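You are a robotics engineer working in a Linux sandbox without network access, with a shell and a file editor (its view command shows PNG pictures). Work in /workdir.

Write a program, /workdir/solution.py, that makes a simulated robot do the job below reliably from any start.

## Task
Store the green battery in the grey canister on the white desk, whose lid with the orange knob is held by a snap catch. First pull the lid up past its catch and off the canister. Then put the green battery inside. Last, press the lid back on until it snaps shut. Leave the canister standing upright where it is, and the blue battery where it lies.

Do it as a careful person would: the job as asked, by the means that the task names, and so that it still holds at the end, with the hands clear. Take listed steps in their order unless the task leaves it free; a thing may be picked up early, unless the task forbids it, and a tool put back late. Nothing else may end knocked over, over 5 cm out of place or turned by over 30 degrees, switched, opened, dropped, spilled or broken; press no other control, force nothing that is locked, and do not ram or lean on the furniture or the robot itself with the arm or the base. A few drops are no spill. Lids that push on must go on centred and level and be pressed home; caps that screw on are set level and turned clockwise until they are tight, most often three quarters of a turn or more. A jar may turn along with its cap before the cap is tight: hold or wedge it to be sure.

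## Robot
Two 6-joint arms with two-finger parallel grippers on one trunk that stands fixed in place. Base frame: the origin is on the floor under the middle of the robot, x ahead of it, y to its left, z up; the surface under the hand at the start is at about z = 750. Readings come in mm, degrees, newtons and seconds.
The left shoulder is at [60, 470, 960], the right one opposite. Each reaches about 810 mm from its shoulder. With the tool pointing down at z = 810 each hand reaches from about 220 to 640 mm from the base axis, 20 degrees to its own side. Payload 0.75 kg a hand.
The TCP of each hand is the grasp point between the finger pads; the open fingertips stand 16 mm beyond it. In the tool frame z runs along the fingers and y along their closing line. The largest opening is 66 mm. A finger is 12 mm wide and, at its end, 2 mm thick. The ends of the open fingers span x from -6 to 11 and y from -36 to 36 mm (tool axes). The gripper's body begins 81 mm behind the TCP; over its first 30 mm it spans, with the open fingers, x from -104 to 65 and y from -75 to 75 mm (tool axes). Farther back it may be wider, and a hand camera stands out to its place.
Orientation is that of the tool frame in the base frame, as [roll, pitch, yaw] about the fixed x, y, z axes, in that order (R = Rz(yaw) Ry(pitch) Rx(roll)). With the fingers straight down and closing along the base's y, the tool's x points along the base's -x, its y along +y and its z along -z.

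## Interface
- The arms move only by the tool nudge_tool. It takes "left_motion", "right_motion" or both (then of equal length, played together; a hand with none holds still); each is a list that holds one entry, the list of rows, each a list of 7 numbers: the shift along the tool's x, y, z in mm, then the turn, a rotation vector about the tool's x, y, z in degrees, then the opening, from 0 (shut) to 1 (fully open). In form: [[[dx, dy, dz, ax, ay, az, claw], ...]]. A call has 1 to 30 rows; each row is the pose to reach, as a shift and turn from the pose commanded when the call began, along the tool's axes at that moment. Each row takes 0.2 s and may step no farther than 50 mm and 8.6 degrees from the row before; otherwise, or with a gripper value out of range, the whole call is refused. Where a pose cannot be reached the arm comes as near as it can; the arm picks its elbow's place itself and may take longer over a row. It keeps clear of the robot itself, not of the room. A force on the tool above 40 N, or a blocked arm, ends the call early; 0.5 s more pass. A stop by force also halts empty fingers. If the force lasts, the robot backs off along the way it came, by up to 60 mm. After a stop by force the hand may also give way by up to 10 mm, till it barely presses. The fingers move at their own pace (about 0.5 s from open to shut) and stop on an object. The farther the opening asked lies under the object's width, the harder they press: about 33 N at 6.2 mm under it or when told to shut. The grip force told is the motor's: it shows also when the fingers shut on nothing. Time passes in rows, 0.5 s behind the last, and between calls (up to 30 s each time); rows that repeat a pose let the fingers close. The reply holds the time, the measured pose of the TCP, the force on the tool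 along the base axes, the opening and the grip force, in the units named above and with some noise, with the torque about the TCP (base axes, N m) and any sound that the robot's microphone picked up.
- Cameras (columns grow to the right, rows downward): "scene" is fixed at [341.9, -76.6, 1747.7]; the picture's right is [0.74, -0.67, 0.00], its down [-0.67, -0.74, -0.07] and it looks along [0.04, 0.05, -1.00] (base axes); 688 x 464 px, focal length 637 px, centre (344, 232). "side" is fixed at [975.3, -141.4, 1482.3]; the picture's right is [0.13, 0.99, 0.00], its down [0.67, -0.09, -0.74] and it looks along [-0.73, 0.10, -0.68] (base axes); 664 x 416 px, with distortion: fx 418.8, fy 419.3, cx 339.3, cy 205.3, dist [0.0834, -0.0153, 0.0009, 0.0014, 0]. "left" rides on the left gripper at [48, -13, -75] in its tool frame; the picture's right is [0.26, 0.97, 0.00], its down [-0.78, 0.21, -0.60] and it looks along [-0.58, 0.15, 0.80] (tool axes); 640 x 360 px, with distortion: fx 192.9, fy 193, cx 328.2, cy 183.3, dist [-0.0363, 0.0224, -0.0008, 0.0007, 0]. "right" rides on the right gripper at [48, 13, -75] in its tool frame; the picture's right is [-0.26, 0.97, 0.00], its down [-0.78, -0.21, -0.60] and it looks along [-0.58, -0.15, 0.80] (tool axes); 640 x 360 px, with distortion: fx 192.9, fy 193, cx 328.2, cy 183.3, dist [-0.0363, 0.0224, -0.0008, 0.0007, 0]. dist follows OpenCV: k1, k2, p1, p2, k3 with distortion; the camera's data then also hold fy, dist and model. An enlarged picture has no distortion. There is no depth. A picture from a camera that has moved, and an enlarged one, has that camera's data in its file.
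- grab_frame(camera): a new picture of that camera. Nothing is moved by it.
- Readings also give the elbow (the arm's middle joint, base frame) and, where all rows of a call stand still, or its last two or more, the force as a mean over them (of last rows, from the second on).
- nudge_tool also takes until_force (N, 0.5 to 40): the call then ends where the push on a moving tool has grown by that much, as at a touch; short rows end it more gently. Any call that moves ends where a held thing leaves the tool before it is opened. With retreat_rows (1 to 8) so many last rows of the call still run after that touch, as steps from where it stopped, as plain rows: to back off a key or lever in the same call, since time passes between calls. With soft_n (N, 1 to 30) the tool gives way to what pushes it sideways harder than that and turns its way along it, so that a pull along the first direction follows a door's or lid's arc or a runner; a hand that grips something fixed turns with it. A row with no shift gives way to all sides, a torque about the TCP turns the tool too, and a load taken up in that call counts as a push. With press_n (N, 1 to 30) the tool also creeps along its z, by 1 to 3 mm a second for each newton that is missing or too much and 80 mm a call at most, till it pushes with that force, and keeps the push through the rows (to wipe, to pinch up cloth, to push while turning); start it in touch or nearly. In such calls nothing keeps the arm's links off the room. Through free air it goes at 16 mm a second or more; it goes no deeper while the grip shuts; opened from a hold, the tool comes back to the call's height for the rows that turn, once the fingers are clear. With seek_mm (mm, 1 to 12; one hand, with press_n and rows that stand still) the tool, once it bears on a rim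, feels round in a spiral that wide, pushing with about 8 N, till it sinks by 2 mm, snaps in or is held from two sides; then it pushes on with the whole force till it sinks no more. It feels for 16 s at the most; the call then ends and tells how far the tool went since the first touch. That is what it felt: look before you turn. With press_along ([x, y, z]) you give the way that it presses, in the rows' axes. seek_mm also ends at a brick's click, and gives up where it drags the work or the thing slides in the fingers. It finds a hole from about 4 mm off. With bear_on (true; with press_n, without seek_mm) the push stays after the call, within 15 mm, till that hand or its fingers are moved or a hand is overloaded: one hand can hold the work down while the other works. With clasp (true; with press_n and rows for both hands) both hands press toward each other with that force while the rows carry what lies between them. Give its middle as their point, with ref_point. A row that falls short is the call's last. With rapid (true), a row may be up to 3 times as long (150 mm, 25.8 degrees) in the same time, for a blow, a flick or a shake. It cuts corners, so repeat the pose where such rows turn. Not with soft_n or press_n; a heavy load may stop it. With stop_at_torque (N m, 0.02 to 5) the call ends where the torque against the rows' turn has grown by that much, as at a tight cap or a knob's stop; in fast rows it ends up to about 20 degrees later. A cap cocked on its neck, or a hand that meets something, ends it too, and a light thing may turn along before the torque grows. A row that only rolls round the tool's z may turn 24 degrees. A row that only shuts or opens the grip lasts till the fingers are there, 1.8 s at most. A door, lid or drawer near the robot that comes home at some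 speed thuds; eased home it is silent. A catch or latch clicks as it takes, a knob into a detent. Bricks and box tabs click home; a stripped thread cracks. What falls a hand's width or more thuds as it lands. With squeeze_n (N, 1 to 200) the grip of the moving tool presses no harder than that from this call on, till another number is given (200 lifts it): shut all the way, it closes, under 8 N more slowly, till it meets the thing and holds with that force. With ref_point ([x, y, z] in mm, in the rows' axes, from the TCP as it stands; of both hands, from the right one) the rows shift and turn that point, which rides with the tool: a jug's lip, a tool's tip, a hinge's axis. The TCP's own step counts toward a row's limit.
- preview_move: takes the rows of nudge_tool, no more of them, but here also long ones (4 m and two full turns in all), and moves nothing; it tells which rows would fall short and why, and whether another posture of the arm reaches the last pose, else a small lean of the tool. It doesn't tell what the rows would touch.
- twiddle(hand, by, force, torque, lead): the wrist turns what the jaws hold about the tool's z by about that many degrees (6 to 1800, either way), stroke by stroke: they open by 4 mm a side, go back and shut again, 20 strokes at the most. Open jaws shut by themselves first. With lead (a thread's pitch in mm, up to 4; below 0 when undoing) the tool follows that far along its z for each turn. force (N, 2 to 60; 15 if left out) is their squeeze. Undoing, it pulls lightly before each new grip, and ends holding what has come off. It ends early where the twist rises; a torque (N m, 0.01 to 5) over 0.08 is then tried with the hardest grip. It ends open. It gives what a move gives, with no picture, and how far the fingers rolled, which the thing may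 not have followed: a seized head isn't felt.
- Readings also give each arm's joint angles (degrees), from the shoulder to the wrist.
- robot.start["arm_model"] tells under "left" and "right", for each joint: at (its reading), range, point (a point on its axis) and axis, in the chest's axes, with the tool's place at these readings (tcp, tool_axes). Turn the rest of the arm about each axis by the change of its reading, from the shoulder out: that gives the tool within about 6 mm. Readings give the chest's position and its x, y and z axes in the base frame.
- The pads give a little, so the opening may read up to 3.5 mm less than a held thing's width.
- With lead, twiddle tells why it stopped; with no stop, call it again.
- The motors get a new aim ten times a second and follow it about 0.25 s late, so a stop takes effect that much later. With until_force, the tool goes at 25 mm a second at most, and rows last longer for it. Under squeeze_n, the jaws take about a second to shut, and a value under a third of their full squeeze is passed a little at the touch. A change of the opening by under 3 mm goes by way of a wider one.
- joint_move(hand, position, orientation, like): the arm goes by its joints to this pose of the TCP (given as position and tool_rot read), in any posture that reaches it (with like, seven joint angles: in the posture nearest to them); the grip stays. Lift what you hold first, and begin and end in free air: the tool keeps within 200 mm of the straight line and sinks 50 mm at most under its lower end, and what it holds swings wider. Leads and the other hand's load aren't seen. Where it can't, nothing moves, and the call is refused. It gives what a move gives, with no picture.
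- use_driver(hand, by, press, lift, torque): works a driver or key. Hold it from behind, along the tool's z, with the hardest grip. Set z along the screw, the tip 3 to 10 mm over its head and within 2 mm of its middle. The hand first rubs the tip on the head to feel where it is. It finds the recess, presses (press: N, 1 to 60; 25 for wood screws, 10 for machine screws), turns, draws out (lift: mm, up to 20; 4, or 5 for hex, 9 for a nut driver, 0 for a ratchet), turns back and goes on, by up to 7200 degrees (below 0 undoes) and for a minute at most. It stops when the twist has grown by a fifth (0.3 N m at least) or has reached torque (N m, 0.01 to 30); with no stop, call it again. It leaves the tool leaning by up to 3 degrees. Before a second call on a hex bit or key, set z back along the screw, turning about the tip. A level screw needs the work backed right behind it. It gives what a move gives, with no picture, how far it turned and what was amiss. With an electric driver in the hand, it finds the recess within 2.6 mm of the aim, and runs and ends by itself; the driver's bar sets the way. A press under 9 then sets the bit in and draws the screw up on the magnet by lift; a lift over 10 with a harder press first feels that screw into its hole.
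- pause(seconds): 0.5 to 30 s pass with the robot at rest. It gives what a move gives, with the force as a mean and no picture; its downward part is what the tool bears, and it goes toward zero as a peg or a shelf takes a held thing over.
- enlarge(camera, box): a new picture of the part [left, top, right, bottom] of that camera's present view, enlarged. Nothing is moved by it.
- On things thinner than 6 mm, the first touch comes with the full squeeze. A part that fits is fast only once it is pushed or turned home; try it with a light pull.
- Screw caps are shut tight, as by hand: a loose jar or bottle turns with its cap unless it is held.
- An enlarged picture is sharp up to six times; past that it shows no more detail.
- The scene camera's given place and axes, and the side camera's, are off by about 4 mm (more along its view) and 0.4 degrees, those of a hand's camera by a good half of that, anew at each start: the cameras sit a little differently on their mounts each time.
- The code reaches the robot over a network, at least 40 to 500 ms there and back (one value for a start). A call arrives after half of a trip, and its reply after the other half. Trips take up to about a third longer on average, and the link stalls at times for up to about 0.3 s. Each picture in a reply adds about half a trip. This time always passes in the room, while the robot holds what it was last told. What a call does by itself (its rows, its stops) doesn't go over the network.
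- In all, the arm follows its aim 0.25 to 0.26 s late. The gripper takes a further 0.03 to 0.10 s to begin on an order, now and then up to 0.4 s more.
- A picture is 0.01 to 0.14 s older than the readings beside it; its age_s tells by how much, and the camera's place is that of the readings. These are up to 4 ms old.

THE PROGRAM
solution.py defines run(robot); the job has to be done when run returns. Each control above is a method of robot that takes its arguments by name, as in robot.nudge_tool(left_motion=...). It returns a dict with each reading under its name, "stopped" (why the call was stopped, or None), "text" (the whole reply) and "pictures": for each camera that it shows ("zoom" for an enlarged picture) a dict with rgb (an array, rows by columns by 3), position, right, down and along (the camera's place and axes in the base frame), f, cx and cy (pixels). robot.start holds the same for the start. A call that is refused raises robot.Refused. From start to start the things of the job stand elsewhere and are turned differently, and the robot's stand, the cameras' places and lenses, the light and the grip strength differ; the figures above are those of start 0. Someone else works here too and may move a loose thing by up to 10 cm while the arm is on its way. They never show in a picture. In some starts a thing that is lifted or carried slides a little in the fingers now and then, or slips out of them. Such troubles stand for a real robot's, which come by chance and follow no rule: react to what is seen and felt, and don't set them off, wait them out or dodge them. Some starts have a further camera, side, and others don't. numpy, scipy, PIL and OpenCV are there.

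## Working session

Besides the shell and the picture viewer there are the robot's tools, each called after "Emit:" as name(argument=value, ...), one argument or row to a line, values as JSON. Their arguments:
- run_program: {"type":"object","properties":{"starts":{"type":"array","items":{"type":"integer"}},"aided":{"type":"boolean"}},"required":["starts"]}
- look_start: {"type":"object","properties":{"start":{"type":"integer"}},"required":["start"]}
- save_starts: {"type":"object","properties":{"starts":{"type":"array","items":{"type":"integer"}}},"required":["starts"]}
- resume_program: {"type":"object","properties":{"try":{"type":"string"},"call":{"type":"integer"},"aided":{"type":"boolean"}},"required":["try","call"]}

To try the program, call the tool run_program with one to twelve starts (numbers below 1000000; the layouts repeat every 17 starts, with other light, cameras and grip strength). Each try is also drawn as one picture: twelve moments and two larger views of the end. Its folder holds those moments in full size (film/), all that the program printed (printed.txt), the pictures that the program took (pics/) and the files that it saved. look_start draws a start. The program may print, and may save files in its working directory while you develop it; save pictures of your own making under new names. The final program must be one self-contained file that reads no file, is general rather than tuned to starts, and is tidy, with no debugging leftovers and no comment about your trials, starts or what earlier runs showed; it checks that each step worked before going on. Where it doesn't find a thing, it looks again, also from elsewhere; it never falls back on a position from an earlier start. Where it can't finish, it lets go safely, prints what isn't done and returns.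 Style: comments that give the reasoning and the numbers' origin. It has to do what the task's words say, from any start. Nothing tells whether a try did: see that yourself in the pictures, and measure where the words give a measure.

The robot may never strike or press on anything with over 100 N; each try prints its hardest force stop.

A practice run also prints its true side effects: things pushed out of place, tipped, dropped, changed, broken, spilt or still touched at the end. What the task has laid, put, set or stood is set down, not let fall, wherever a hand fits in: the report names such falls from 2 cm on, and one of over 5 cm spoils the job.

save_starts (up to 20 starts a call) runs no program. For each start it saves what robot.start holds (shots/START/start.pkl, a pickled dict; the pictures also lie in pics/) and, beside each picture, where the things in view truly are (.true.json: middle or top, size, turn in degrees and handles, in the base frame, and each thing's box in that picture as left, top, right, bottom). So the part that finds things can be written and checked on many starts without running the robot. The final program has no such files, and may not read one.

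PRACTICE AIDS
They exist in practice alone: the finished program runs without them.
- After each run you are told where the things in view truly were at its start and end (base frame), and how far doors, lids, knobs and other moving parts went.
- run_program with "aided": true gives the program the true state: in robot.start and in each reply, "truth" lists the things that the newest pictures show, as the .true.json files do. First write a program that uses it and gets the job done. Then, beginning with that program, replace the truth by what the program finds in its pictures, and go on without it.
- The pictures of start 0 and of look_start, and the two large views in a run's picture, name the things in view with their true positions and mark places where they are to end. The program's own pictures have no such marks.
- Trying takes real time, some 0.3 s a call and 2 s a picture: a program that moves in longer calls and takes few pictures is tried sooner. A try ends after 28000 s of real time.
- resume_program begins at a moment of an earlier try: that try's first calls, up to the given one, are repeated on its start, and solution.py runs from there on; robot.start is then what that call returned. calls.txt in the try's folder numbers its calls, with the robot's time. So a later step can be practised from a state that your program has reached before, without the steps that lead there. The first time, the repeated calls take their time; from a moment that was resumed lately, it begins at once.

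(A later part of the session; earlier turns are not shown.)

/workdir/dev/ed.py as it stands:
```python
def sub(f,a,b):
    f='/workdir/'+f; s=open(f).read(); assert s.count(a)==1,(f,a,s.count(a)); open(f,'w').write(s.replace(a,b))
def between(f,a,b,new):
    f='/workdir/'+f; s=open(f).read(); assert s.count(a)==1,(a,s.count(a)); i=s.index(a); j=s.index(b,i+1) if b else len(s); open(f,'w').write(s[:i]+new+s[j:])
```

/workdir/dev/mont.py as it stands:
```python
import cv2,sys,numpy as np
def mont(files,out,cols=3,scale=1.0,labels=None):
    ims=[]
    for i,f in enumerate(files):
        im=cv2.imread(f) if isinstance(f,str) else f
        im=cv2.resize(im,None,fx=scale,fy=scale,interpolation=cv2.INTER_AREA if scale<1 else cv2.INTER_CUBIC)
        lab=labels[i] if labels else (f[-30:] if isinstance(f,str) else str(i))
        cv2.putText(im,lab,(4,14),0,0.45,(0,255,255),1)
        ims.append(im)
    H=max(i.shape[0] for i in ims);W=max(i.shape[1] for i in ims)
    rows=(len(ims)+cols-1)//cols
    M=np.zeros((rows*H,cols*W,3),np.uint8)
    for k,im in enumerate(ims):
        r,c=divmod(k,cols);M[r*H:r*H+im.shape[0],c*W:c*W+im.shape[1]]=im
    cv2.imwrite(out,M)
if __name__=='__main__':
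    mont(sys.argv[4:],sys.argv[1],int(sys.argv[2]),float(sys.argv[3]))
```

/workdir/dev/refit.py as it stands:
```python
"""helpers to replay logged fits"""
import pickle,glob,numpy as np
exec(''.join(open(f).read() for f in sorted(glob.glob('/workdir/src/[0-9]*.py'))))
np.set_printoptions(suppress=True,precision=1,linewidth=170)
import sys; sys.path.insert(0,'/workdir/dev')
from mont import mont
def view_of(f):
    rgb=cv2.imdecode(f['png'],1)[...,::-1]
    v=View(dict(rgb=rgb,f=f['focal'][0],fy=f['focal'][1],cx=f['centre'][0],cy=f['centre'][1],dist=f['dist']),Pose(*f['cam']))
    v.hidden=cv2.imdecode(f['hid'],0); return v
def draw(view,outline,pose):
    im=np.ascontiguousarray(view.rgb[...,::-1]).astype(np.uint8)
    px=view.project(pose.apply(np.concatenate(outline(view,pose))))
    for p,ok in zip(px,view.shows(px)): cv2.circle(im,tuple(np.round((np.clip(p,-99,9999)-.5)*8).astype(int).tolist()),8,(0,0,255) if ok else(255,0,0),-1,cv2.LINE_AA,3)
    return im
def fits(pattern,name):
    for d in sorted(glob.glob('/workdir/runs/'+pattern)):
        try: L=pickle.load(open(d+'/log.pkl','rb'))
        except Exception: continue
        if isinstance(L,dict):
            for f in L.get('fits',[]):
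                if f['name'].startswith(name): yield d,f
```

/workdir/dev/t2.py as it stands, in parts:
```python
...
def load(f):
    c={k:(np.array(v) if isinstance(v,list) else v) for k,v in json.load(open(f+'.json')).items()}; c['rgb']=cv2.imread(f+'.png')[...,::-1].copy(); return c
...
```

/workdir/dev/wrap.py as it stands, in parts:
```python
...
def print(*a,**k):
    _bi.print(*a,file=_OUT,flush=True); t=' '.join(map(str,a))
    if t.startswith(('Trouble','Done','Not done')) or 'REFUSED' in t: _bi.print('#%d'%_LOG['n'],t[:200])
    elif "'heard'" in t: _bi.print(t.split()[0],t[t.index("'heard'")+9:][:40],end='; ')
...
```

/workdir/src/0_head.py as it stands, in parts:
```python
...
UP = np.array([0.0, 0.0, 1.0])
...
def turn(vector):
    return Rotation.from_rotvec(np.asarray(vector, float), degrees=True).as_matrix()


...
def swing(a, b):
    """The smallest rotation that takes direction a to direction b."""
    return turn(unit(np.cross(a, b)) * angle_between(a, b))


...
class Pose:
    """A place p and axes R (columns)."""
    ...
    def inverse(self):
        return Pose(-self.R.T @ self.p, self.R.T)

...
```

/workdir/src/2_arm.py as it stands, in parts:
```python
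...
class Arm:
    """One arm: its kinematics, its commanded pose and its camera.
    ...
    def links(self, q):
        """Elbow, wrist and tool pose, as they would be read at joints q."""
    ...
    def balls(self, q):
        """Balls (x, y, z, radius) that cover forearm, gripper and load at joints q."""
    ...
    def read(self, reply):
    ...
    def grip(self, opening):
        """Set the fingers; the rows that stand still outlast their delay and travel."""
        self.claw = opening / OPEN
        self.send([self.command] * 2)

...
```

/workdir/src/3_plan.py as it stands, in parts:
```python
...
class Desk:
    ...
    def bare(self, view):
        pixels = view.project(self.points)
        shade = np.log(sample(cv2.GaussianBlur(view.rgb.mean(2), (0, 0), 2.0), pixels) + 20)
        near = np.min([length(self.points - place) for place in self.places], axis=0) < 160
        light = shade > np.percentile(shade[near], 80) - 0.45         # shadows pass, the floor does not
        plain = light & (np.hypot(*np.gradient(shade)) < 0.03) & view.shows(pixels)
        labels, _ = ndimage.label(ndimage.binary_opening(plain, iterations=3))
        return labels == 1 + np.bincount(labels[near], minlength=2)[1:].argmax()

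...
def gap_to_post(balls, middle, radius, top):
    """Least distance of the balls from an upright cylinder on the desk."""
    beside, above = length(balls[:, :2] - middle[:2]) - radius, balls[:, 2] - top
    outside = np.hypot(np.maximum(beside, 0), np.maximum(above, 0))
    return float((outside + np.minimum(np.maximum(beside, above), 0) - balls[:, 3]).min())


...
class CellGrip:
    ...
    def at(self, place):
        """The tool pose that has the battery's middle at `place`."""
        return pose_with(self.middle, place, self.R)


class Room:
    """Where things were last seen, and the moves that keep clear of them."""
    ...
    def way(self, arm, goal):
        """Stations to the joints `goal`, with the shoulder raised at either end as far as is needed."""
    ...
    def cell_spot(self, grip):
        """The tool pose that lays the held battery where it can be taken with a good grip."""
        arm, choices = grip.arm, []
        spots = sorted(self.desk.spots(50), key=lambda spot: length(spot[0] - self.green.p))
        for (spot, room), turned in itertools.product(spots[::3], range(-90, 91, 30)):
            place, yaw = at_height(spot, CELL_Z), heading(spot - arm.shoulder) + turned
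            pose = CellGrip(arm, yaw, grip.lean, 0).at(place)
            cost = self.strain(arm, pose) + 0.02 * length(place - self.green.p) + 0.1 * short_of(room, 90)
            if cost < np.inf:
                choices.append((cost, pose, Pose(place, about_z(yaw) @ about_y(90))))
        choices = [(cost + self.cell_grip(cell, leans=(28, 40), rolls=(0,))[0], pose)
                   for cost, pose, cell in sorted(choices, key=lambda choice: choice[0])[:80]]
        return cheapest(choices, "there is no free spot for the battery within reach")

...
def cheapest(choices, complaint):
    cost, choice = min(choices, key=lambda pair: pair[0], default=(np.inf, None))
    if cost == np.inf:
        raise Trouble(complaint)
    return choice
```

View /workdir/view/a.png

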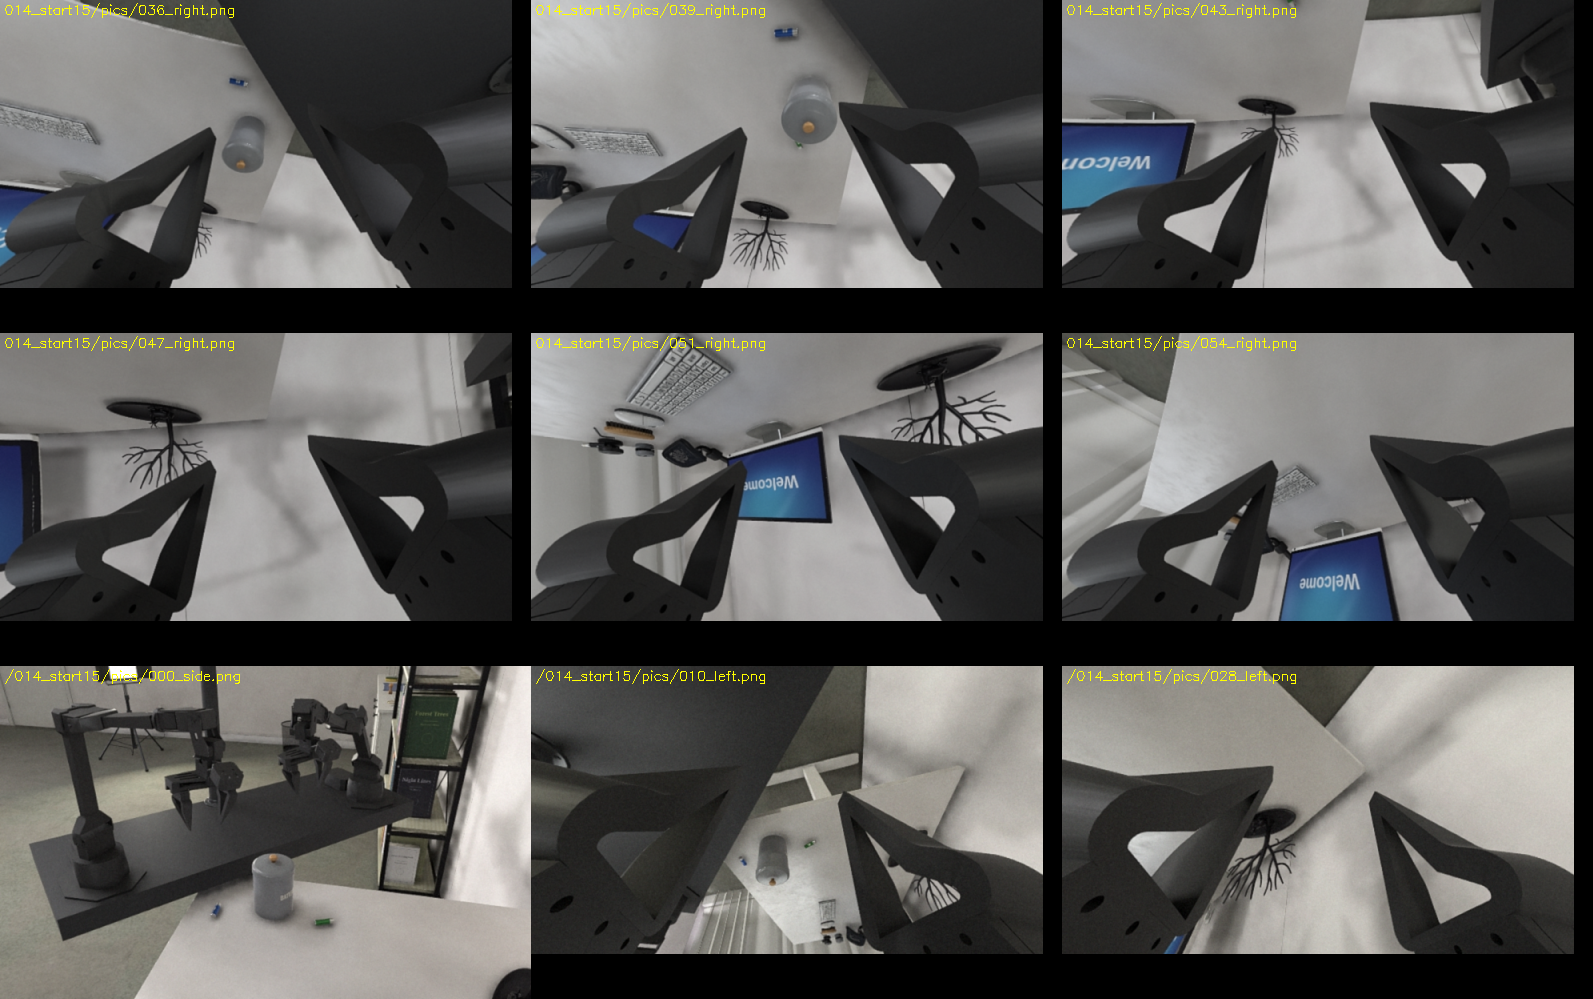

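```bash
cd /workdir; python3 - <<'E'
import sys; sys.path.insert(0,'dev')
from ed import *
sub('src/3_plan.py','''        return cheapest(choices, "there is no free spot for the battery within reach")''','''        back = 1000, grip.at(self.green.p)            # failing all else, where it came from
        return min(choices + [back], key=lambda choice: choice[0])[1]''')
E
python3 dev/t10.py
```

```text
0 [432. -59.] canlean [34, 10] grip 56.9 right 7 12 20 fall 40.8 | lid right [ 425. -242.] 10 120 q can [48. 36. 62. -0. 72.  0.] True
1 [294. -88.] canlean [24, 0] grip 39.7 right 100 44 -16 fall 33.3 | lid right [ 443. -233.] 0 113 q can [58. 21. 86.  0. 73.  0.] True
2 [297. -10.] canlean [4, 0] grip 37.7 right 13 40 0 fall 37.4 | lid right [ 411. -182.] 0 115 q can [63. 36. 62.  0. 82.  0.] True
3 [236.  61.] canlean [0, 10] grip 38.3 left -105 44 0 fall 37.2 | lid left [428. 139.] 0 113 q can [-67.  21.  87.   0.  72.   0.] True
4 [385. -59.] canlean [28, 2] grip 56.6 left 16 28 -12 fall 53.8 | lid right [ 509. -189.] 2 110 q can [52. 35. 63.  0. 80.  0.] True
5 [ 327. -132.] canlean [38, 0] grip 38.0 right -16 40 0 fall 37.4 | lid right [ 539. -226.] 0 118 q can [52. 18. 91.  0. 71. -0.] True
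6 [466.  58.] canlean [16, 40] grip 41.3 left -47 44 -16 fall 33.3 | lid left [317. -31.] 16 79 q can [-45.  37.  62.  -0.  66.   0.] True
7 [352. -75.] canlean [26, 0] grip 43.5 right 31 24 0 fall 40.3 | lid right [ 499. -274.] 0 120 q can [54. 30. 72.  0. 78.  0.] True
8 [297. -90.] canlean [24, 0] grip 41.7 right 11 24 0 fall 40.3 | lid right [ 427. -237.] 0 109 q can [58. 21. 86.  0. 73. -0.] True
9 [320. -17.] canlean [8, 0] grip 40.7 left -113 44 16 fall 33.3 | lid right [ 381. -186.] 0 112 q can [60. 37. 60.  0. 83. -0.] True
10 [255. -75.] canlean [16, 0] grip 37.7 right 50 40 0 fall 37.4 | lid right [ 385. -201.] 0 110 q can [64. 20. 88.  0. 72. -0.] True
11 [327.   4.] canlean [4, 6] grip 38.5 right 56 44 8 fall 35.3 | lid right [ 395. -317.] 6 116 q can [61. 37. 60.  0. 77. -0.] True
12 [334.   2.] canlean [6, 6] grip 42.1 left 2 28 -8 fall 37.9 | lid right [ 497. -169.] 6 132 q can [60. 37. 60. -0. 77.  0.] True
13 [325. -93.] canlean [28, 0] grip 38.5 right 111 44 -8 fall 35.3 | lid right [ 480. -299.] 0 122 q can [55. 24. 82.  0. 74.  0.] True
14 [314. -33.] canlean [12, 0] grip 37.2 right 66 44 0 fall 37.2 | lid right [ 384. -199.] 0 116 q can [60. 33. 67.  0. 80. -0.] True
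15 [ 328. -105.] canlean [32, 0] grip 51.1 right 66 20 20 fall 38.2 | lid right [ 473. -250.] 0 116 q can [54. 22. 85.  0. 73.  0.] True
16 [ 363. -117.] canlean [38, 0] grip 37.8 right -8 44 0 fall 37.2 | lid right [ 493. -310.] 0 108 q can [49. 24. 81.  0. 75. -0.] True
```

View /workdir/view/a.png

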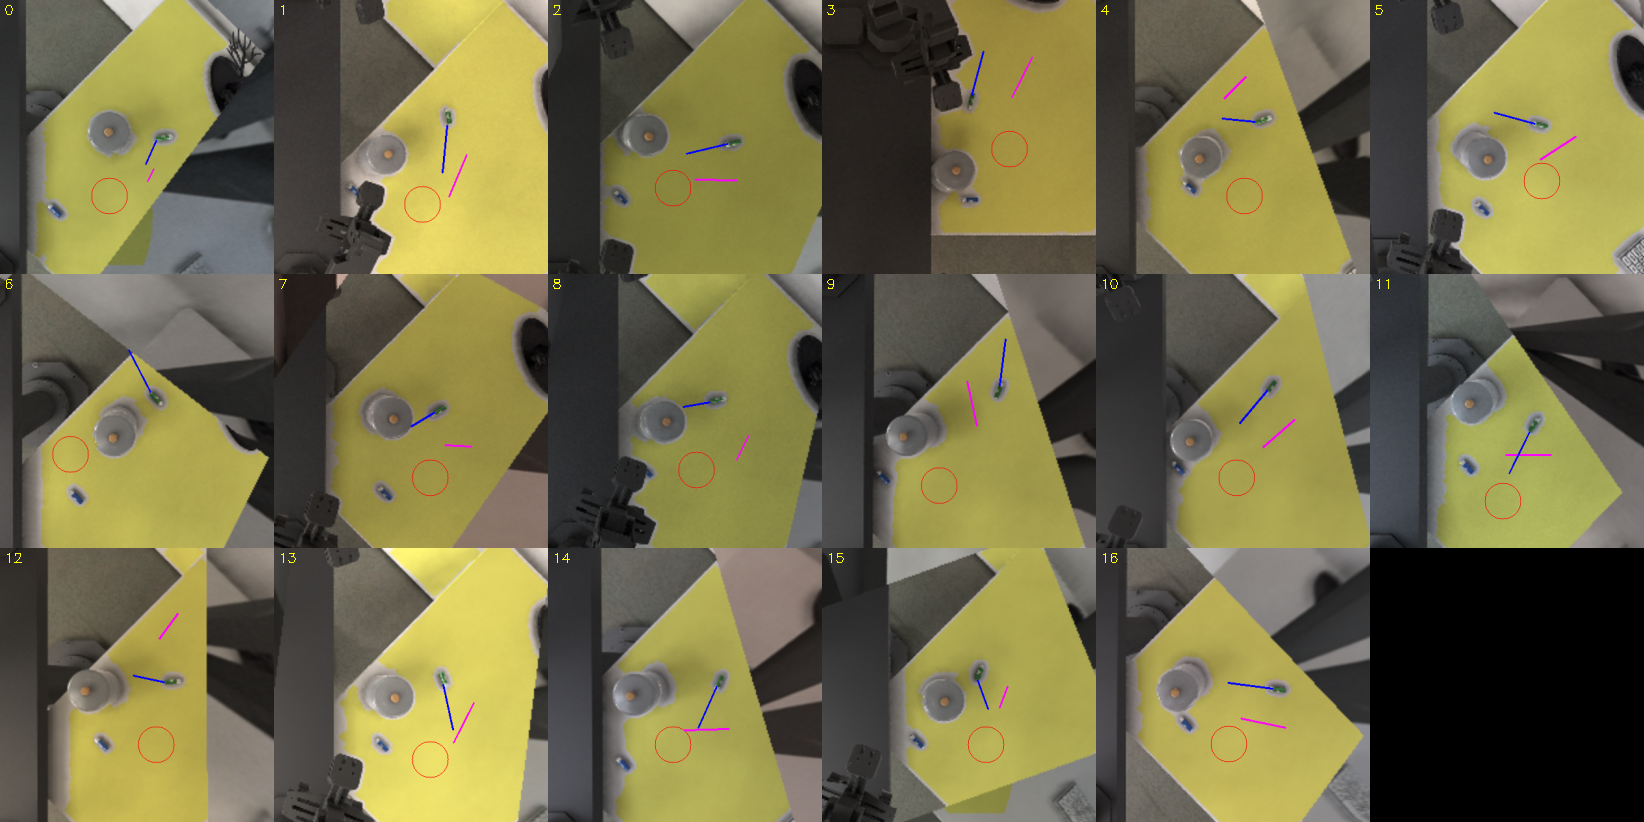

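```bash
cd /workdir; sed -i 's/np.gradient(shade)) < 0.03)/np.gradient(shade)) < 0.017)/' src/3_plan.py; python3 dev/t10.py | cut -d'|' -f2 | cut -c1-40 | tr '\n' ';'
```

```text
 lid right [ 425. -266.] 10 120 q can [4; lid right [ 443. -233.] 0 112 q can [58; lid right [ 411. -182.] 0 111 q can [63; lid left [428. 139.] 0 110 q can [-67. ; lid right [ 533. -189.] 2 110 q can [52; lid right [ 539. -226.] 0 116 q can [52; lid left [317. -31.] 16 78 q can [-45. ; lid right [ 499. -274.] 0 116 q can [54; lid right [ 451. -237.] 0 122 q can [58; lid right [ 429. -186.] 0 117 q can [60; lid right [ 385. -225.] 0 118 q can [64; lid right [ 395. -317.] 6 113 q can [61; lid right [ 497. -169.] 6 128 q can [60; lid right [ 480. -299.] 0 118 q can [55; lid right [ 384. -223.] 0 118 q can [60; lid right [ 473. -250.] 0 116 q can [54; lid right [ 493. -334.] 0 115 q can [49;
```

View /workdir/view/a.png

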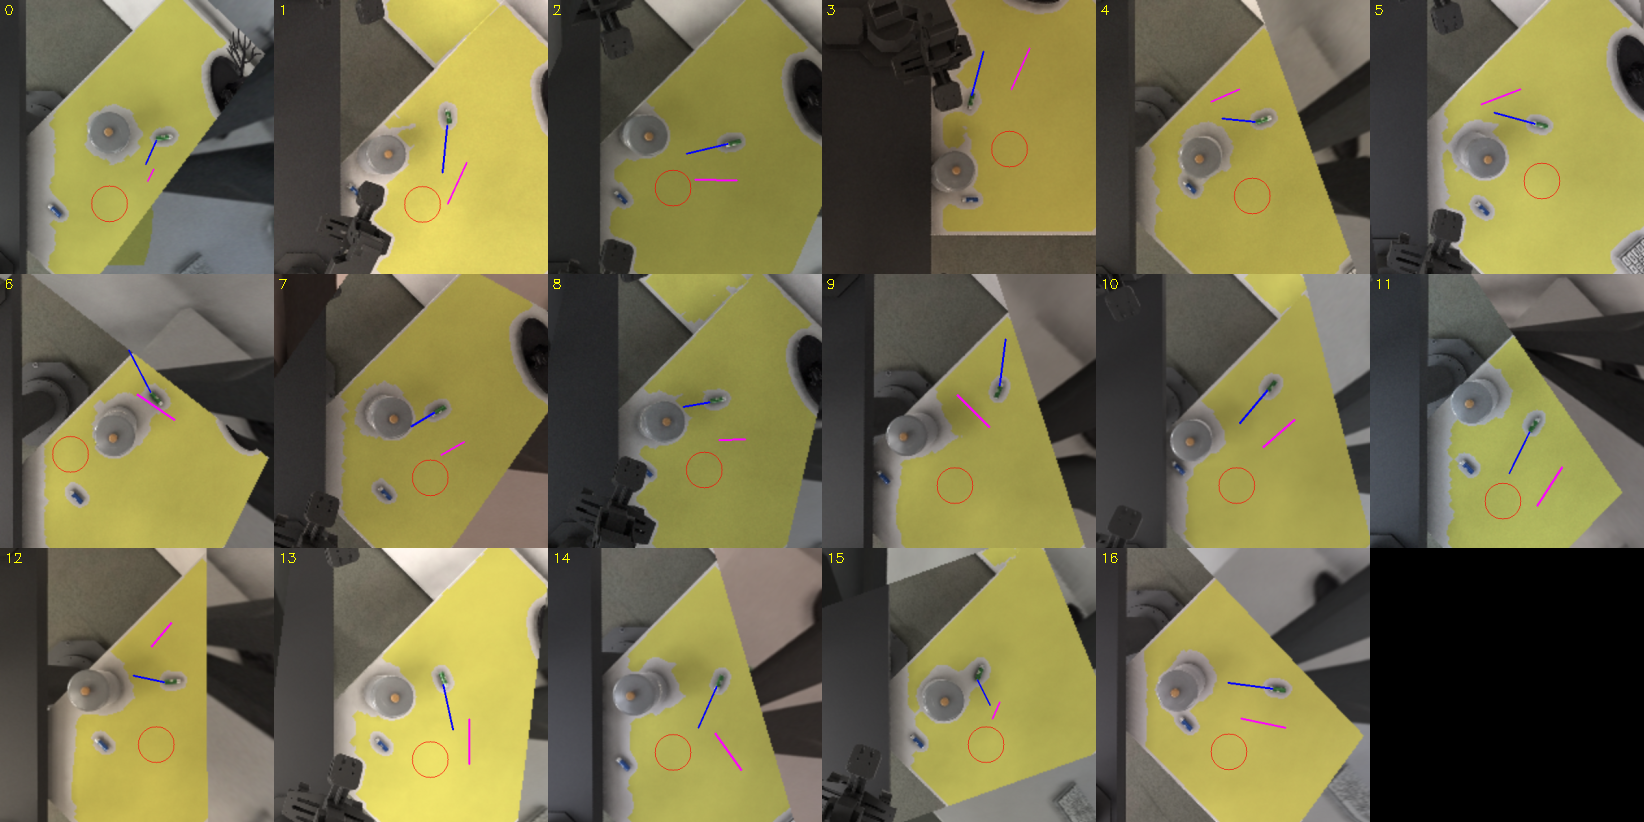

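```bash
cd /workdir; cat > dev/hist.py <<'E'
"""print how things truly moved during a run: dev/hist.py 012"""
import pickle,glob,sys,numpy as np
for d in sorted(glob.glob(f'/workdir/runs/{sys.argv[1]}*/log.pkl'),key=lambda s:int(s.split('start')[1].split('/')[0])):
    L=pickle.load(open(d,'rb')); last={}; out=[]
    for f in L['fits']:
        for o in f['truth'] or []:
            k=o['name'][:3]
            if k=='aa ': k='blue' if o['yaw']==-45 else 'green'
            if k not in('can','green','lid','blue'): continue
            c=np.array(o['centre'])
            if k in last and abs(c[2]-last[k][2])<2 and np.linalg.norm(c-last[k])>(3.5 if k=='can' else 8) and c[2]<830: out.append('#%d %s %s'%(f['n'],k,(c-last[k])[:2].astype(int)))
            last[k]=c
    print(d.split('/')[-2],'; '.join(out)[:300])
E
python3 dev/hist.py 012; python3 dev/hist.py 011; grep -n "" runs/012_start0/trace.txt | sed 's/| aa[^|]*//' | cut -c1-200 | sed -n 1,24p; grep -B3 -A2 "#146" runs/012_start14/trace.txt | cut -c1-250
```

```text
012_start0 #57 can [-35 -12]; #176 green [ 21 -16]; #180 can [-4 -2]; #275 green [-36  40]; #280 can [-5  6]
012_start2 #155 green [ 29 -15]; #165 can [1 4]
012_start4 #76 green [-97  46]; #171 green [10 -5]; #174 green [11 -7]; #330 lid [-21 -39]
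012_start6 
012_start7 
012_start9 #105 can [ 5 -3]
012_start10 
012_start12 
012_start13 #203 green [-23  12]; #251 can [-3  8]; #251 green [-1  9]
012_start14 #136 can [-2 -3]
012_start15 #171 can [-2  3]; #226 green [ 22 -12]
012_start16 
011_start0 #166 green [-17  13]
011_start1 
011_start2 
011_start3 #13 green [  -3 -301]; #14 green [  3 301]; #14 green [  -3 -301]; #16 green [  3 301]; #16 green [  -3 -301]; #25 green [  3 301]; #25 green [  -3 -301]; #27 green [  3 301]; #27 green [  -3 -301]; #29 green [  3 301]; #29 green [  -3 -301]; #31 green [  3 301]; #31 green [  -3 -301]; #45 green [  
011_start4 #71 green [-49 -74]
011_start5 
1:#2 t2 >> take_lid_off
2:#6 t11 fit lid p [433.5 -61.6 863.9] d [ 1.2  0.  -9.8] axis [-0.2  0.2 57.3] share 0.94 can [433, -62, 817] t0 y-67 | lid [433, -62, 893] t0 y-67
3:#8 t11 >> take_lid right
4:#10 t21 fit fingers p [0.6 2.1 2.5] d [0.6 2.1 2.5] axis [-0.  -0.  57.3] share 0.73 
5:#12 t21 fit lid p [425.4 -54.2 875.5] d [-2.6  2.   1.8] axis [ 3.7 -3.7 57.1] share 0.93 
6:#12 t21 << level [431.4 -60.2 875. ] skew [ 5.2  0.3 -0.9]
7:#14 t24 fit lid p [432.  -60.6 876.4] d [ 0.6 -0.3  1.5] axis [-0.3  0.  57.3] share 0.96 
8:#14 t24 << level [431.7 -60.5 876.4] skew [ 4.9  0.5 -0.8]
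9:#18 settle True rounds 3 [2.  1.  2.8] -> [-0.9  0.3  0.1] [-0.2  0.5 -0.1] q [46. 36. 64.  6. 70. -3.]
10:#19 nudge_tool {'heard': 'pop'}
11:#19 grip right (0,) -> 19.6
12:#20 t30 fit lid p [431.4 -59.8 876.5] d [-0.3  0.8  0.1] axis [-0.3  0.1 57.3] share 0.90 can [433, -61, 817] t0 y-67 | lid [433, -61, 893] t0 y-67
13:#22 t34 fit lid p [430.7 -60.  917.3] d [-0.1  0.2  0.3] axis [ 0.2  0.3 57.3] share 0.89 can [433, -62, 817] t0 y-67 | lid [433, -61, 934] t0 y-68
14:#24 t36 fit rim p [433.1 -57.2 886.6] d [-0.3  0.6 -1.2] axis [ 0.   0.  57.3] share 1.00 can [433, -62, 817] t0 y-67 | lid [466, -89, 933] t0 y-72
15:#24 t36 >> lay_lid_aside right
16:#26 t43 fit lid p [ 423.6 -244.6  782.2] d [-0.2  0.2 -0.6] axis [ 0.2  0.1 57.3] share 0.89 can [433, -62, 817] t0 y-67 | lid [423, -244, 800] t1 y-81
17:#29 settle True rounds 2 [-0.5  0.9 -1.8] -> [ 1.1 -0.3 -0.3] [-0.2  0.6  0.2] q [ 29.  24. 108.   9.  39.  -9.]
18:#34 grip right (44,) -> 43.7
19:#34 t52 << set_down [ 429.  -244.8  754.9]
20:#35 t54 >> store_cell
21:#38 t59 fit lid p [ 416.4 -231.8  872.1] d [  0.  -11.3  -1.6] axis [-1.9 17.2 54.6] share 0.37 can [433, -62, 817] t0 y-67 | lid [427, -243, 772] t0 y-81
22:#38 t59 fit lid p [ 427.9 -242.1  747.1] d [ 0.5 -0.3 -2.9] axis [-0.3 -0.2 57.3] share 0.90 
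23:#39 t59 fit rim p [432.7 -61.8 872. ] d [  1.2  -0.  -13. ] axis [ 0.5 -0.9 57.3] share 1.00 
24:#40 t59 fit rim p [432.9 -61.5 872.3] d [  7.2   1.3 -12.7] axis [ 1.3 -1.1 57.3] share 0.97 
#143 settle False rounds 6 [0.3 2.4 5.5] -> [ 0.5 -0.   4.7] [ 0.5 -0.3 -0.3] q [ 71.  26.  82. -31.  67.  23.]
#145 nudge_tool {'stopped': 'stopped in row 2 (right hand): the force on the tool passed its limit at 40 N (the readings are from after the stop); the commanded pose is now the measured one'}
Trouble: the right arm's move ended early: stopped in row 2 (right hand): the force on the tool passed its limit at 40 N (the readings are from after the stop); the commanded pose is now the measured one.
#146 t201 >> free_hands
#147 t204 >> lay_lid_aside right
#149 t208 fit lid p [ 408.  -255.6  783.1] d [-2.5  3.1 -2. ] axis [ 3.8 -4.9 57. ] share 0.85 can [307, -41, 817] t0 y88 | aa  [301, -49, 761] t7 y59 | lid [408, -273, 800] t3 y59
```

```bash
cd /workdir; cat runs/012_start0/trace.txt | cut -c1-220 | sed -n 25,52p; echo; sed -n '/>> put_lid_on/,$p' runs/012_start9/trace.txt | sed 's/| aa[^|]*//' | cut -c1-200 | tail -12
```

```text
#41 t59 << choose_grip right 7 12 20 fall 41 [585.7 -67.5 757. ] [33. 60. 51. 22. 48. 17.]
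#44 t71 fit fingers p [0.4 2.  3.1] d [0.4 2.  3.1] axis [ 0.  -0.  57.3] share 0.68 
#46 t71 fit cell p [587.4 -72.3 761.5] d [ 0.   0.2 -0.8] axis [-57.1  -3.9   2.3] share 0.62 
#46 t71 fit cell p [587.9 -72.3 761.4] d [ 4.5  1.2 -6.4] axis [-57.2  -3.7   0.3] share 0.60 
#46 t71 fit cell p [587.2 -72.4 761.7] d [  7.9   2.3 -12.2] axis [-57.1  -3.9   2.3] share 0.62 
#46 t71 fit cell p [595.4 -72.  762.9] d [-0.7  0.   0.6] axis [57.2  3.7 -1.3] share 0.84 
#46 t71 fit cell p [595.4 -72.  762.8] d [ 3.2  1.1 -5. ] axis [57.2  3.7 -1.3] share 0.85 
#46 t71 fit cell p [595.4 -72.  762.9] d [  7.3   2.2 -11. ] axis [57.2  3.7 -1.3] share 0.84 
#46 t71 fit cell p [594.7 -71.7 759.4] d [-1.5  0.1  2.4] axis [-55.2  -5.   14.7] share 0.60 
#46 t71 << level [596.5 -72.  763.4] skew [ 4.9 -0.7 -1.3]
#46 t71 << choose_grip right 4 16 20 fall 39 [596.5 -72.  763.4] [33. 58. 54. 19. 43. 21.]
#48 settle True rounds 1 [0.1 1.4 3.4] -> [ 0.8 -0.6  0.7] [-0.3 -0.3 -0. ] q [33. 57. 54. 18. 45. 22.]
#49 t76 fit cell p [596.7 -72.7 763.3] d [-0.5 -0.   0.4] axis [57.2  3.4 -0.6] share 0.74 
#49 t76 fit cell p [596.7 -72.7 763.2] d [ 3.2  1.  -4.1] axis [57.2  3.4 -0.6] share 0.75 
#49 t76 fit cell p [596.7 -72.7 763.3] d [ 7.2  2.1 -8.9] axis [57.2  3.4 -0.6] share 0.76 
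#49 t76 fit cell p [588.4 -73.1 762.9] d [-0.1  0.1  0.1] axis [-57.2  -3.3   0.4] share 0.58 
#49 t76 fit cell p [585.2 -74.1 766.3] d [ 0.4  0.1 -1. ] axis [-57.1  -3.6   2.4] share 0.59 
#49 t76 fit cell p [585.2 -74.1 766.3] d [ 4.5  1.2 -5.9] axis [-57.1  -3.6   2.5] share 0.60 
#49 t76 fit cell p [596.7 -72.7 763.3] d [ 0.2 -0.7 -0.1] axis [57.2  3.4 -0.6] share 0.73 
#49 t76 << level [597.  -72.7 763.4] skew [ 4.8 -1.2 -1.5]
#53 settle False rounds 3 [-1.1 -0.   2.2] -> [0.6 0.4 2.4] [ 0.4 -0.8 -0.1] q [33. 58. 54. 20. 43. 21.]
#54 grip right (0,) -> 12.9
#55 t85 >> lower_cell_in right
#57 t89 fit rim p [398.2 -69.8 886.9] d [-0.7 -1.3  1.9] axis [-1.4 -2.4 57.2] share 0.90 can [398, -74, 817] t0 y-72 | aa  [430, -68, 917] t70 y-134 | lid [427, -243, 772] t0 y-81
#58 t89 fit rim p [398.2 -69.9 886.8] d [-2.1 -2.   1.8] axis [-1.8 -2.6 57.2] share 0.90 
#59 t89 fit rim p [398.2 -70.  886.9] d [-1.  -1.1  0. ] axis [-2.  -2.6 57.2] share 0.89 
#59 t89 << level [395.8 -73.1 887.9] skew [ 5.2  2.  -1.4]
#61 t91 fit rim p [395.3 -73.3 886.9] d [0.5 0.8 1.9] axis [ 0.4 -0.3 57.3] share 1.00 can [398, -74, 817] t0 y-72 | aa  [400, -73, 922] t73 y-132 | lid [427, -243, 772] t0 y-81

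#88 t162 fit lid p [ 381.4 -186.6  750.9] d [-1.2 -1.2 -0.1] axis [-0.1 -0.2 57.2] share 0.99 can [315, -18, 817] t0 y-150 | lid [379, -182, 772] t0 y-168
#91 t171 fit lid p [358.8 -48.1 914.4] d [ 0.2 -0.6  0.6] axis [-0.7 -0.2 57.2] share 0.98 can [315, -18, 817] t0 y-150 | lid [355, -42, 935] t1 y-154
#92 t171 fit rim p [320.1 -21.  884.2] d [-0.2 -1.1  0.8] axis [ 0.  -0.  57.3] share 1.00 
#94 t176 fit lid p [319.8 -27.1 893.8] d [ 0.1 -0.8  0.1] axis [ 0.2  0.4 57.1] share 0.96 can [315, -18, 817] t0 y-150 | lid [316, -21, 915] t0 y-149
#96 settle True rounds 1 [ 1.2 -0.   0.8] -> [ 0.5  0.1 -1.3] [ 0.1 -0.1  0.1] q [60. 37. 60. -1. 85.  0.]
#99 nudge_tool {'heard': 'snap'}
#100 t184 fit lid p [319.6 -24.4 871.9] d [ 0.3 -0.8  0.1] axis [-0.1 -0.1 57.1] share 0.96 can [315, -18, 817] t0 y-150 | lid [315, -18, 893] t1 y-149
#100 t184 << seat_lid True [319.6 -24.4 883.4]
#101 grip right (32,) -> 31.6
#104 t193 << press_lid True
#105 t193 fit lid p [323.  -26.7 871.5] d [ 3.4 -2.3 -0.6] axis [ 0.8  0.2 57.3] share 0.91 can [320, -21, 817] t0 y-148 | lid [319, -21, 892] t0 y-147
Done: the green battery is in the canister and the lid has snapped shut.
```

```bash
cd /workdir; ls runs/012_start0/film; ls runs/012_start0/pics/*.png | sed -n 18,40p | tr '\n' ' '; cat > /tmp/a.py <<'E'
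import pickle,numpy as np,sys
np.set_printoptions(suppress=True,precision=1,linewidth=170)
L=pickle.load(open('runs/012_start0/log.pkl','rb'))
for m in L['moves']:
    if 41<=m['n']<=57: print(m['n'],round(m['t'],1),m['rows'],'aim',m['pa'],'err',m['p']-m['pa'],'F',m['F'],m['qm'].round())
for f in L['fits']:
    if 40<=f['n']<=57: print(f['n'],[(o['name'][:3],o['centre']) for o in f['truth']])
E
python3 /tmp/a.py | uniq
```

```text
00_0s.png
01_13s.png
02_43s.png
03_62s.png
04_89s.png
05_116s.png
06_132s.png
07_166s.png
08_208s.png
09_260s.png
10_309s.png
11_379s.png
runs/012_start0/pics/045_zoom.png runs/012_start0/pics/046_zoom.png runs/012_start0/pics/047_zoom.png runs/012_start0/pics/048_scene.png runs/012_start0/pics/052_zoom.png runs/012_start0/pics/053_right.png runs/012_start0/pics/054_zoom.png runs/012_start0/pics/058_zoom.png runs/012_start0/pics/068_zoom.png runs/012_start0/pics/069_zoom.png runs/012_start0/pics/070_zoom.png runs/012_start0/pics/072_zoom.png runs/012_start0/pics/073_zoom.png runs/012_start0/pics/074_zoom.png runs/012_start0/pics/076_zoom.png runs/012_start0/pics/079_zoom.png runs/012_start0/pics/089_zoom.png runs/012_start0/pics/092_scene.png runs/012_start0/pics/093_zoom.png runs/012_start0/pics/094_zoom.png runs/012_start0/pics/095_zoom.png runs/012_start0/pics/098_zoom.png runs/012_start0/pics/099_zoom.png 43 71.2 37 aim [570.8 -74.2 810.4] err [0.7 0.8 1.3] F [-24.7 -15.3   2.4] [33. 56. 51. 21. 51. 19.]
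47 75.1 4 aim [580.3 -78.  795.1] err [0.1 1.3 3.3] F [4.9 3.3 4.3] [33. 56. 54. 19. 45. 22.]
48 76.0 1 aim [580.3 -78.  795.1] err [ 0.7 -0.5  0.6] F [5.1 2.4 4.5] [33. 57. 54. 18. 45. 22.]
50 78.8 4 aim [580.8 -78.8 777.2] err [-1.1  0.2  2.1] F [-17.4 -10.7   7.2] [33. 58. 54. 19. 44. 22.]
51 79.7 1 aim [580.8 -78.8 777.2] err [0.7 0.6 1.9] F [ 8.9  6.6 11.5] [33. 58. 54. 20. 43. 21.]
52 80.7 1 aim [580.8 -78.8 777.2] err [0.8 0.5 1.9] F [10.8  6.3 11.8] [33. 58. 54. 20. 42. 21.]
53 81.7 1 aim [580.8 -78.8 777.2] err [0.4 0.4 2. ] F [-21.2 -13.8  10.4] [33. 58. 54. 20. 43. 21.]
54 83.0 2 aim [580.8 -78.8 777.2] err [ 1.   0.3 -0.5] F [-14.2  -9.2   8.8] [33. 58. 54. 20. 42. 21.]
55 85.1 7 aim [580.8 -78.8 817.2] err [ -2.9  -2.  -14.9] F [ 5.7  3.  -8.4] [33. 56. 54. 18. 46. 22.]
56 88.9 12 aim [426.5 -68.5 959.5] err [-1.7 -0.6 -3.1] F [18.6 18.   0.9] [46. 35. 59.  5. 80. -1.]
40 [('can', [433.0, -62.0, 817.0]), ('aa ', [592.0, -67.0, 757.0]), ('aa ', [259.0, -290.0, 757.0]), ('lid', [427.0, -243.0, 772.0])]
44 [('can', [433.0, -62.0, 817.0]), ('aa ', [592.0, -67.0, 757.0]), ('lid', [427.0, -243.0, 772.0]), ('jew', [798.0, 69.0, 873.0]), ('aa ', [259.0, -290.0, 757.0])]
46 [('can', [433.0, -62.0, 817.0]), ('aa ', [592.0, -67.0, 757.0]), ('lid', [427.0, -243.0, 772.0]), ('jew', [798.0, 69.0, 873.0]), ('aa ', [259.0, -290.0, 757.0])]
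49 [('can', [433.0, -62.0, 817.0]), ('aa ', [592.0, -67.0, 757.0]), ('lid', [427.0, -243.0, 772.0]), ('jew', [798.0, 69.0, 873.0]), ('aa ', [259.0, -290.0, 757.0])]
57 [('can', [398.0, -74.0, 817.0]), ('aa ', [430.0, -68.0, 917.0]), ('lid', [427.0, -243.0, 772.0]), ('aa ', [259.0, -290.0, 757.0]), ('jew', [798.0, 69.0, 873.0])]
```

```bash
cd /workdir; cat > /tmp/a.py <<'E'
exec(open('dev/refit.py').read())
L=pickle.load(open('runs/012_start0/log.pkl','rb')); M={m['n']:m for m in L['moves']}
class R: pass
r=R(); r.start=pickle.load(open('shots/0/start.pkl','rb'))
arms=[Arm(r,'left',[]),Arm(r,'right',[])]; room=Room(arms); arms[0].aim=arms[0].rest
a=arms[1]; a.skew=turn([4.8,-1.2,-1.5]); a.aim=M[55]['aim']; a.claw=0; a.opening=13; a.cargo='battery'
a.held=(a.links(M[54]['qm'])[2]@Pose([0,0,0],a.skew)).inverse()@Pose([597,-72.7,763.4],swing(UP,[1,0.06,0]))
room.can=np.array([432.9,-61.5,885]); room.lid=Pose([428,-242,750])
st=room.way(a,M[56]['aim']); print(a.aim,*st,sep='\n')
w=[a.aim,*st]
for p,q in zip(w,w[1:]):
    for x in np.linspace(p,q,10 if np.abs(p-q).max()>0 else 1):
        b=a.balls(x); g=[gap_to_post(b[i:i+1],room.can,53,885) for i in range(len(b))]; print(a.links(x)[2].p,np.argmin(g),round(min(g)),np.round(g[18:21]))
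E
python3 /tmp/a.py
```

```text
[32.8 55.  52.7 18.3 48.1 23.2]
[32.8 47.  52.7 18.3 48.1 23.2]
[45.8 34.9 57.9  5.1 80.6 -1.2]
[45.8 34.9 57.9  5.1 80.6 -1.2]
[580.8 -78.8 817.2] 13 17 [ 83. 100. 117.]
[582.6 -77.6 827.3] 13 18 [ 85. 102. 119.]
[584.3 -76.5 837.4] 13 21 [ 87. 104. 121.]
[585.8 -75.5 847.6] 13 25 [ 89. 106. 122.]
[587.2 -74.6 857.7] 13 31 [ 90. 107. 124.]
[588.5 -73.8 868. ] 13 38 [ 92. 108. 125.]
[589.6 -73.1 878.2] 13 46 [ 93. 110. 127.]
[590.6 -72.4 888.4] 13 54 [ 94. 111. 128.]
[591.5 -71.9 898.7] 13 62 [ 95. 112. 129.]
[592.2 -71.4 909. ] 13 70 [ 96. 113. 130.]
[592.2 -71.4 909. ] 13 70 [ 96. 113. 130.]
[572.9 -65.9 913.1] 13 70 [ 77.  94. 111.]
[553.7 -61.9 917.6] 18 59 [59. 75. 92.]
[534.6 -59.2 922.3] 18 43 [43. 58. 74.]
[515.7 -57.9 927.5] 18 30 [30. 43. 57.]
[497.1 -57.8 933. ] 18 25 [25. 32. 43.]
[478.9 -58.9 938.9] 19 30 [30. 30. 35.]
[461.  -61.1 945.3] 20 34 [36. 35. 34.]
[443.6 -64.3 952.1] 20 39 [43. 41. 39.]
[426.5 -68.5 959.5] 20 45 [51. 48. 45.]
[426.5 -68.5 959.5] 20 45 [51. 48. 45.]
```

```bash
cd /workdir; grep -B2 "does not show" runs/012_start4/trace.txt runs/012_start15/trace.txt | cut -c1-180; tail -3 runs/013_start15/trace.txt | cut -c1-200; python3 dev/mont.py view/a.png 3 0.8 $(for s in 4 15; do for n in $(grep -B1 "does not show" runs/012_start$s/trace.txt | grep -o "^#[0-9]*" | tr -d '#'); do ls runs/012_start$s/fit_${n}_*; done; done) $(ls runs/013_start15/fit*rim* | tail -2)
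```

```text
runs/012_start4/trace.txt-#287 t497 fit lid p [381.2 -52.1 875.7] d [-1.8  5.4  0.6] axis [ 4.1 -7.2 56. ] share 0.47 can [380, -55, 818] t0 y48 | aa  [403, -56, 762] t178 y60 | li
runs/012_start4/trace.txt-#287 t497 fit lid p [381.9 -53.  874.4] d [ 2.5 -1.9 -0.7] axis [ 2.3 -5.9 56.9] share 0.54 
runs/012_start4/trace.txt:Trouble: the hand camera does not show the lid.
--
runs/012_start4/trace.txt-#348 t607 fit lid p [418.3 -25.2 907.8] d [-0.2  0.7 -0.8] axis [ 0.7 -0.6 56.9] share 0.69 can [379, -53, 817] t0 y48 | aa  [402, -53, 761] t180 y59 | li
runs/012_start4/trace.txt-#349 t607 fit rim p [380.7 -52.7 880. ] d [ 0.7  0.1 -0.1] axis [-0.   0.  57.3] share 0.00 
runs/012_start4/trace.txt:Trouble: the hand camera does not show the canister's rim.
--
runs/012_start4/trace.txt-#385 t672 fit lid p [417.2 -25.6 905.3] d [-0.5  0.9 -0.7] axis [ 2.2 -1.8 56.8] share 0.62 can [379, -53, 817] t0 y48 | aa  [402, -53, 761] t180 y59 | li
runs/012_start4/trace.txt-#386 t672 fit rim p [379.7 -53.1 879.8] d [0. 0. 0.] axis [ 0.   0.  57.3] share 0.00 can [379, -53, 817] t0 y48 | aa  [402, -53, 761] t180 y59 | lid [418
runs/012_start4/trace.txt:Trouble: the hand camera does not show the canister's rim.
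--
runs/012_start4/trace.txt-#422 t737 fit lid p [418.5 -26.6 899.5] d [-0.6 -0.  -8. ] axis [ 1.2  1.  56.8] share 0.56 can [379, -53, 817] t0 y48 | aa  [402, -53, 761] t180 y59 | li
runs/012_start4/trace.txt-#423 t737 fit rim p [379.9 -53.  879.8] d [0. 0. 0.] axis [ 0.   0.  57.3] share 0.00 can [379, -53, 817] t0 y48 | aa  [402, -53, 761] t180 y59 | lid [419
runs/012_start4/trace.txt:Trouble: the hand camera does not show the canister's rim.
--
runs/012_start15/trace.txt-#323 t388 fit lid p [355.3 -84.  924.6] d [-1.1 -0.9  0.9] axis [-0.3  0.5 57.2] share 0.81 can [318, -101, 817] t0 y116 | aa  [343, -109, 761] t147 y-11
runs/012_start15/trace.txt-#324 t388 fit rim p [ 316.9 -102.6  892. ] d [-1.7  1.9 -0.7] axis [-0.  -0.  57.3] share 0.00 
runs/012_start15/trace.txt:Trouble: the hand camera does not show the canister's rim.
#99 t126 fit lid p [ 330.2 -122.3  890.7] d [ 0.9 -4.4  1.4] axis [-1.2  6.7 56.9] share 0.71 can [316, -131, 817] t0 y107 | aa  [452, -33, 757] t0 y-112 | lid [316, -127, 899] t8 y102
#101 t129 fit lid p [ 326.1 -113.6  910.8] d [ 0.  -2.6  1. ] axis [-0.3  2.5 57.2] share 0.73 can [317, -122, 817] t0 y107 | aa  [452, -33, 757] t0 y-112 | lid [317, -117, 917] t3 y102
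#103 t132 fit rim p [ 321.8 -131.2  892.1] d [0. 0. 0.] axis [ 0.   0.  57.3] share 0.00 can [317, -122, 817] t0 y107 | aa  [452, -33, 757] t0 y-112 | lid [361, -96, 923] t1 y106
```

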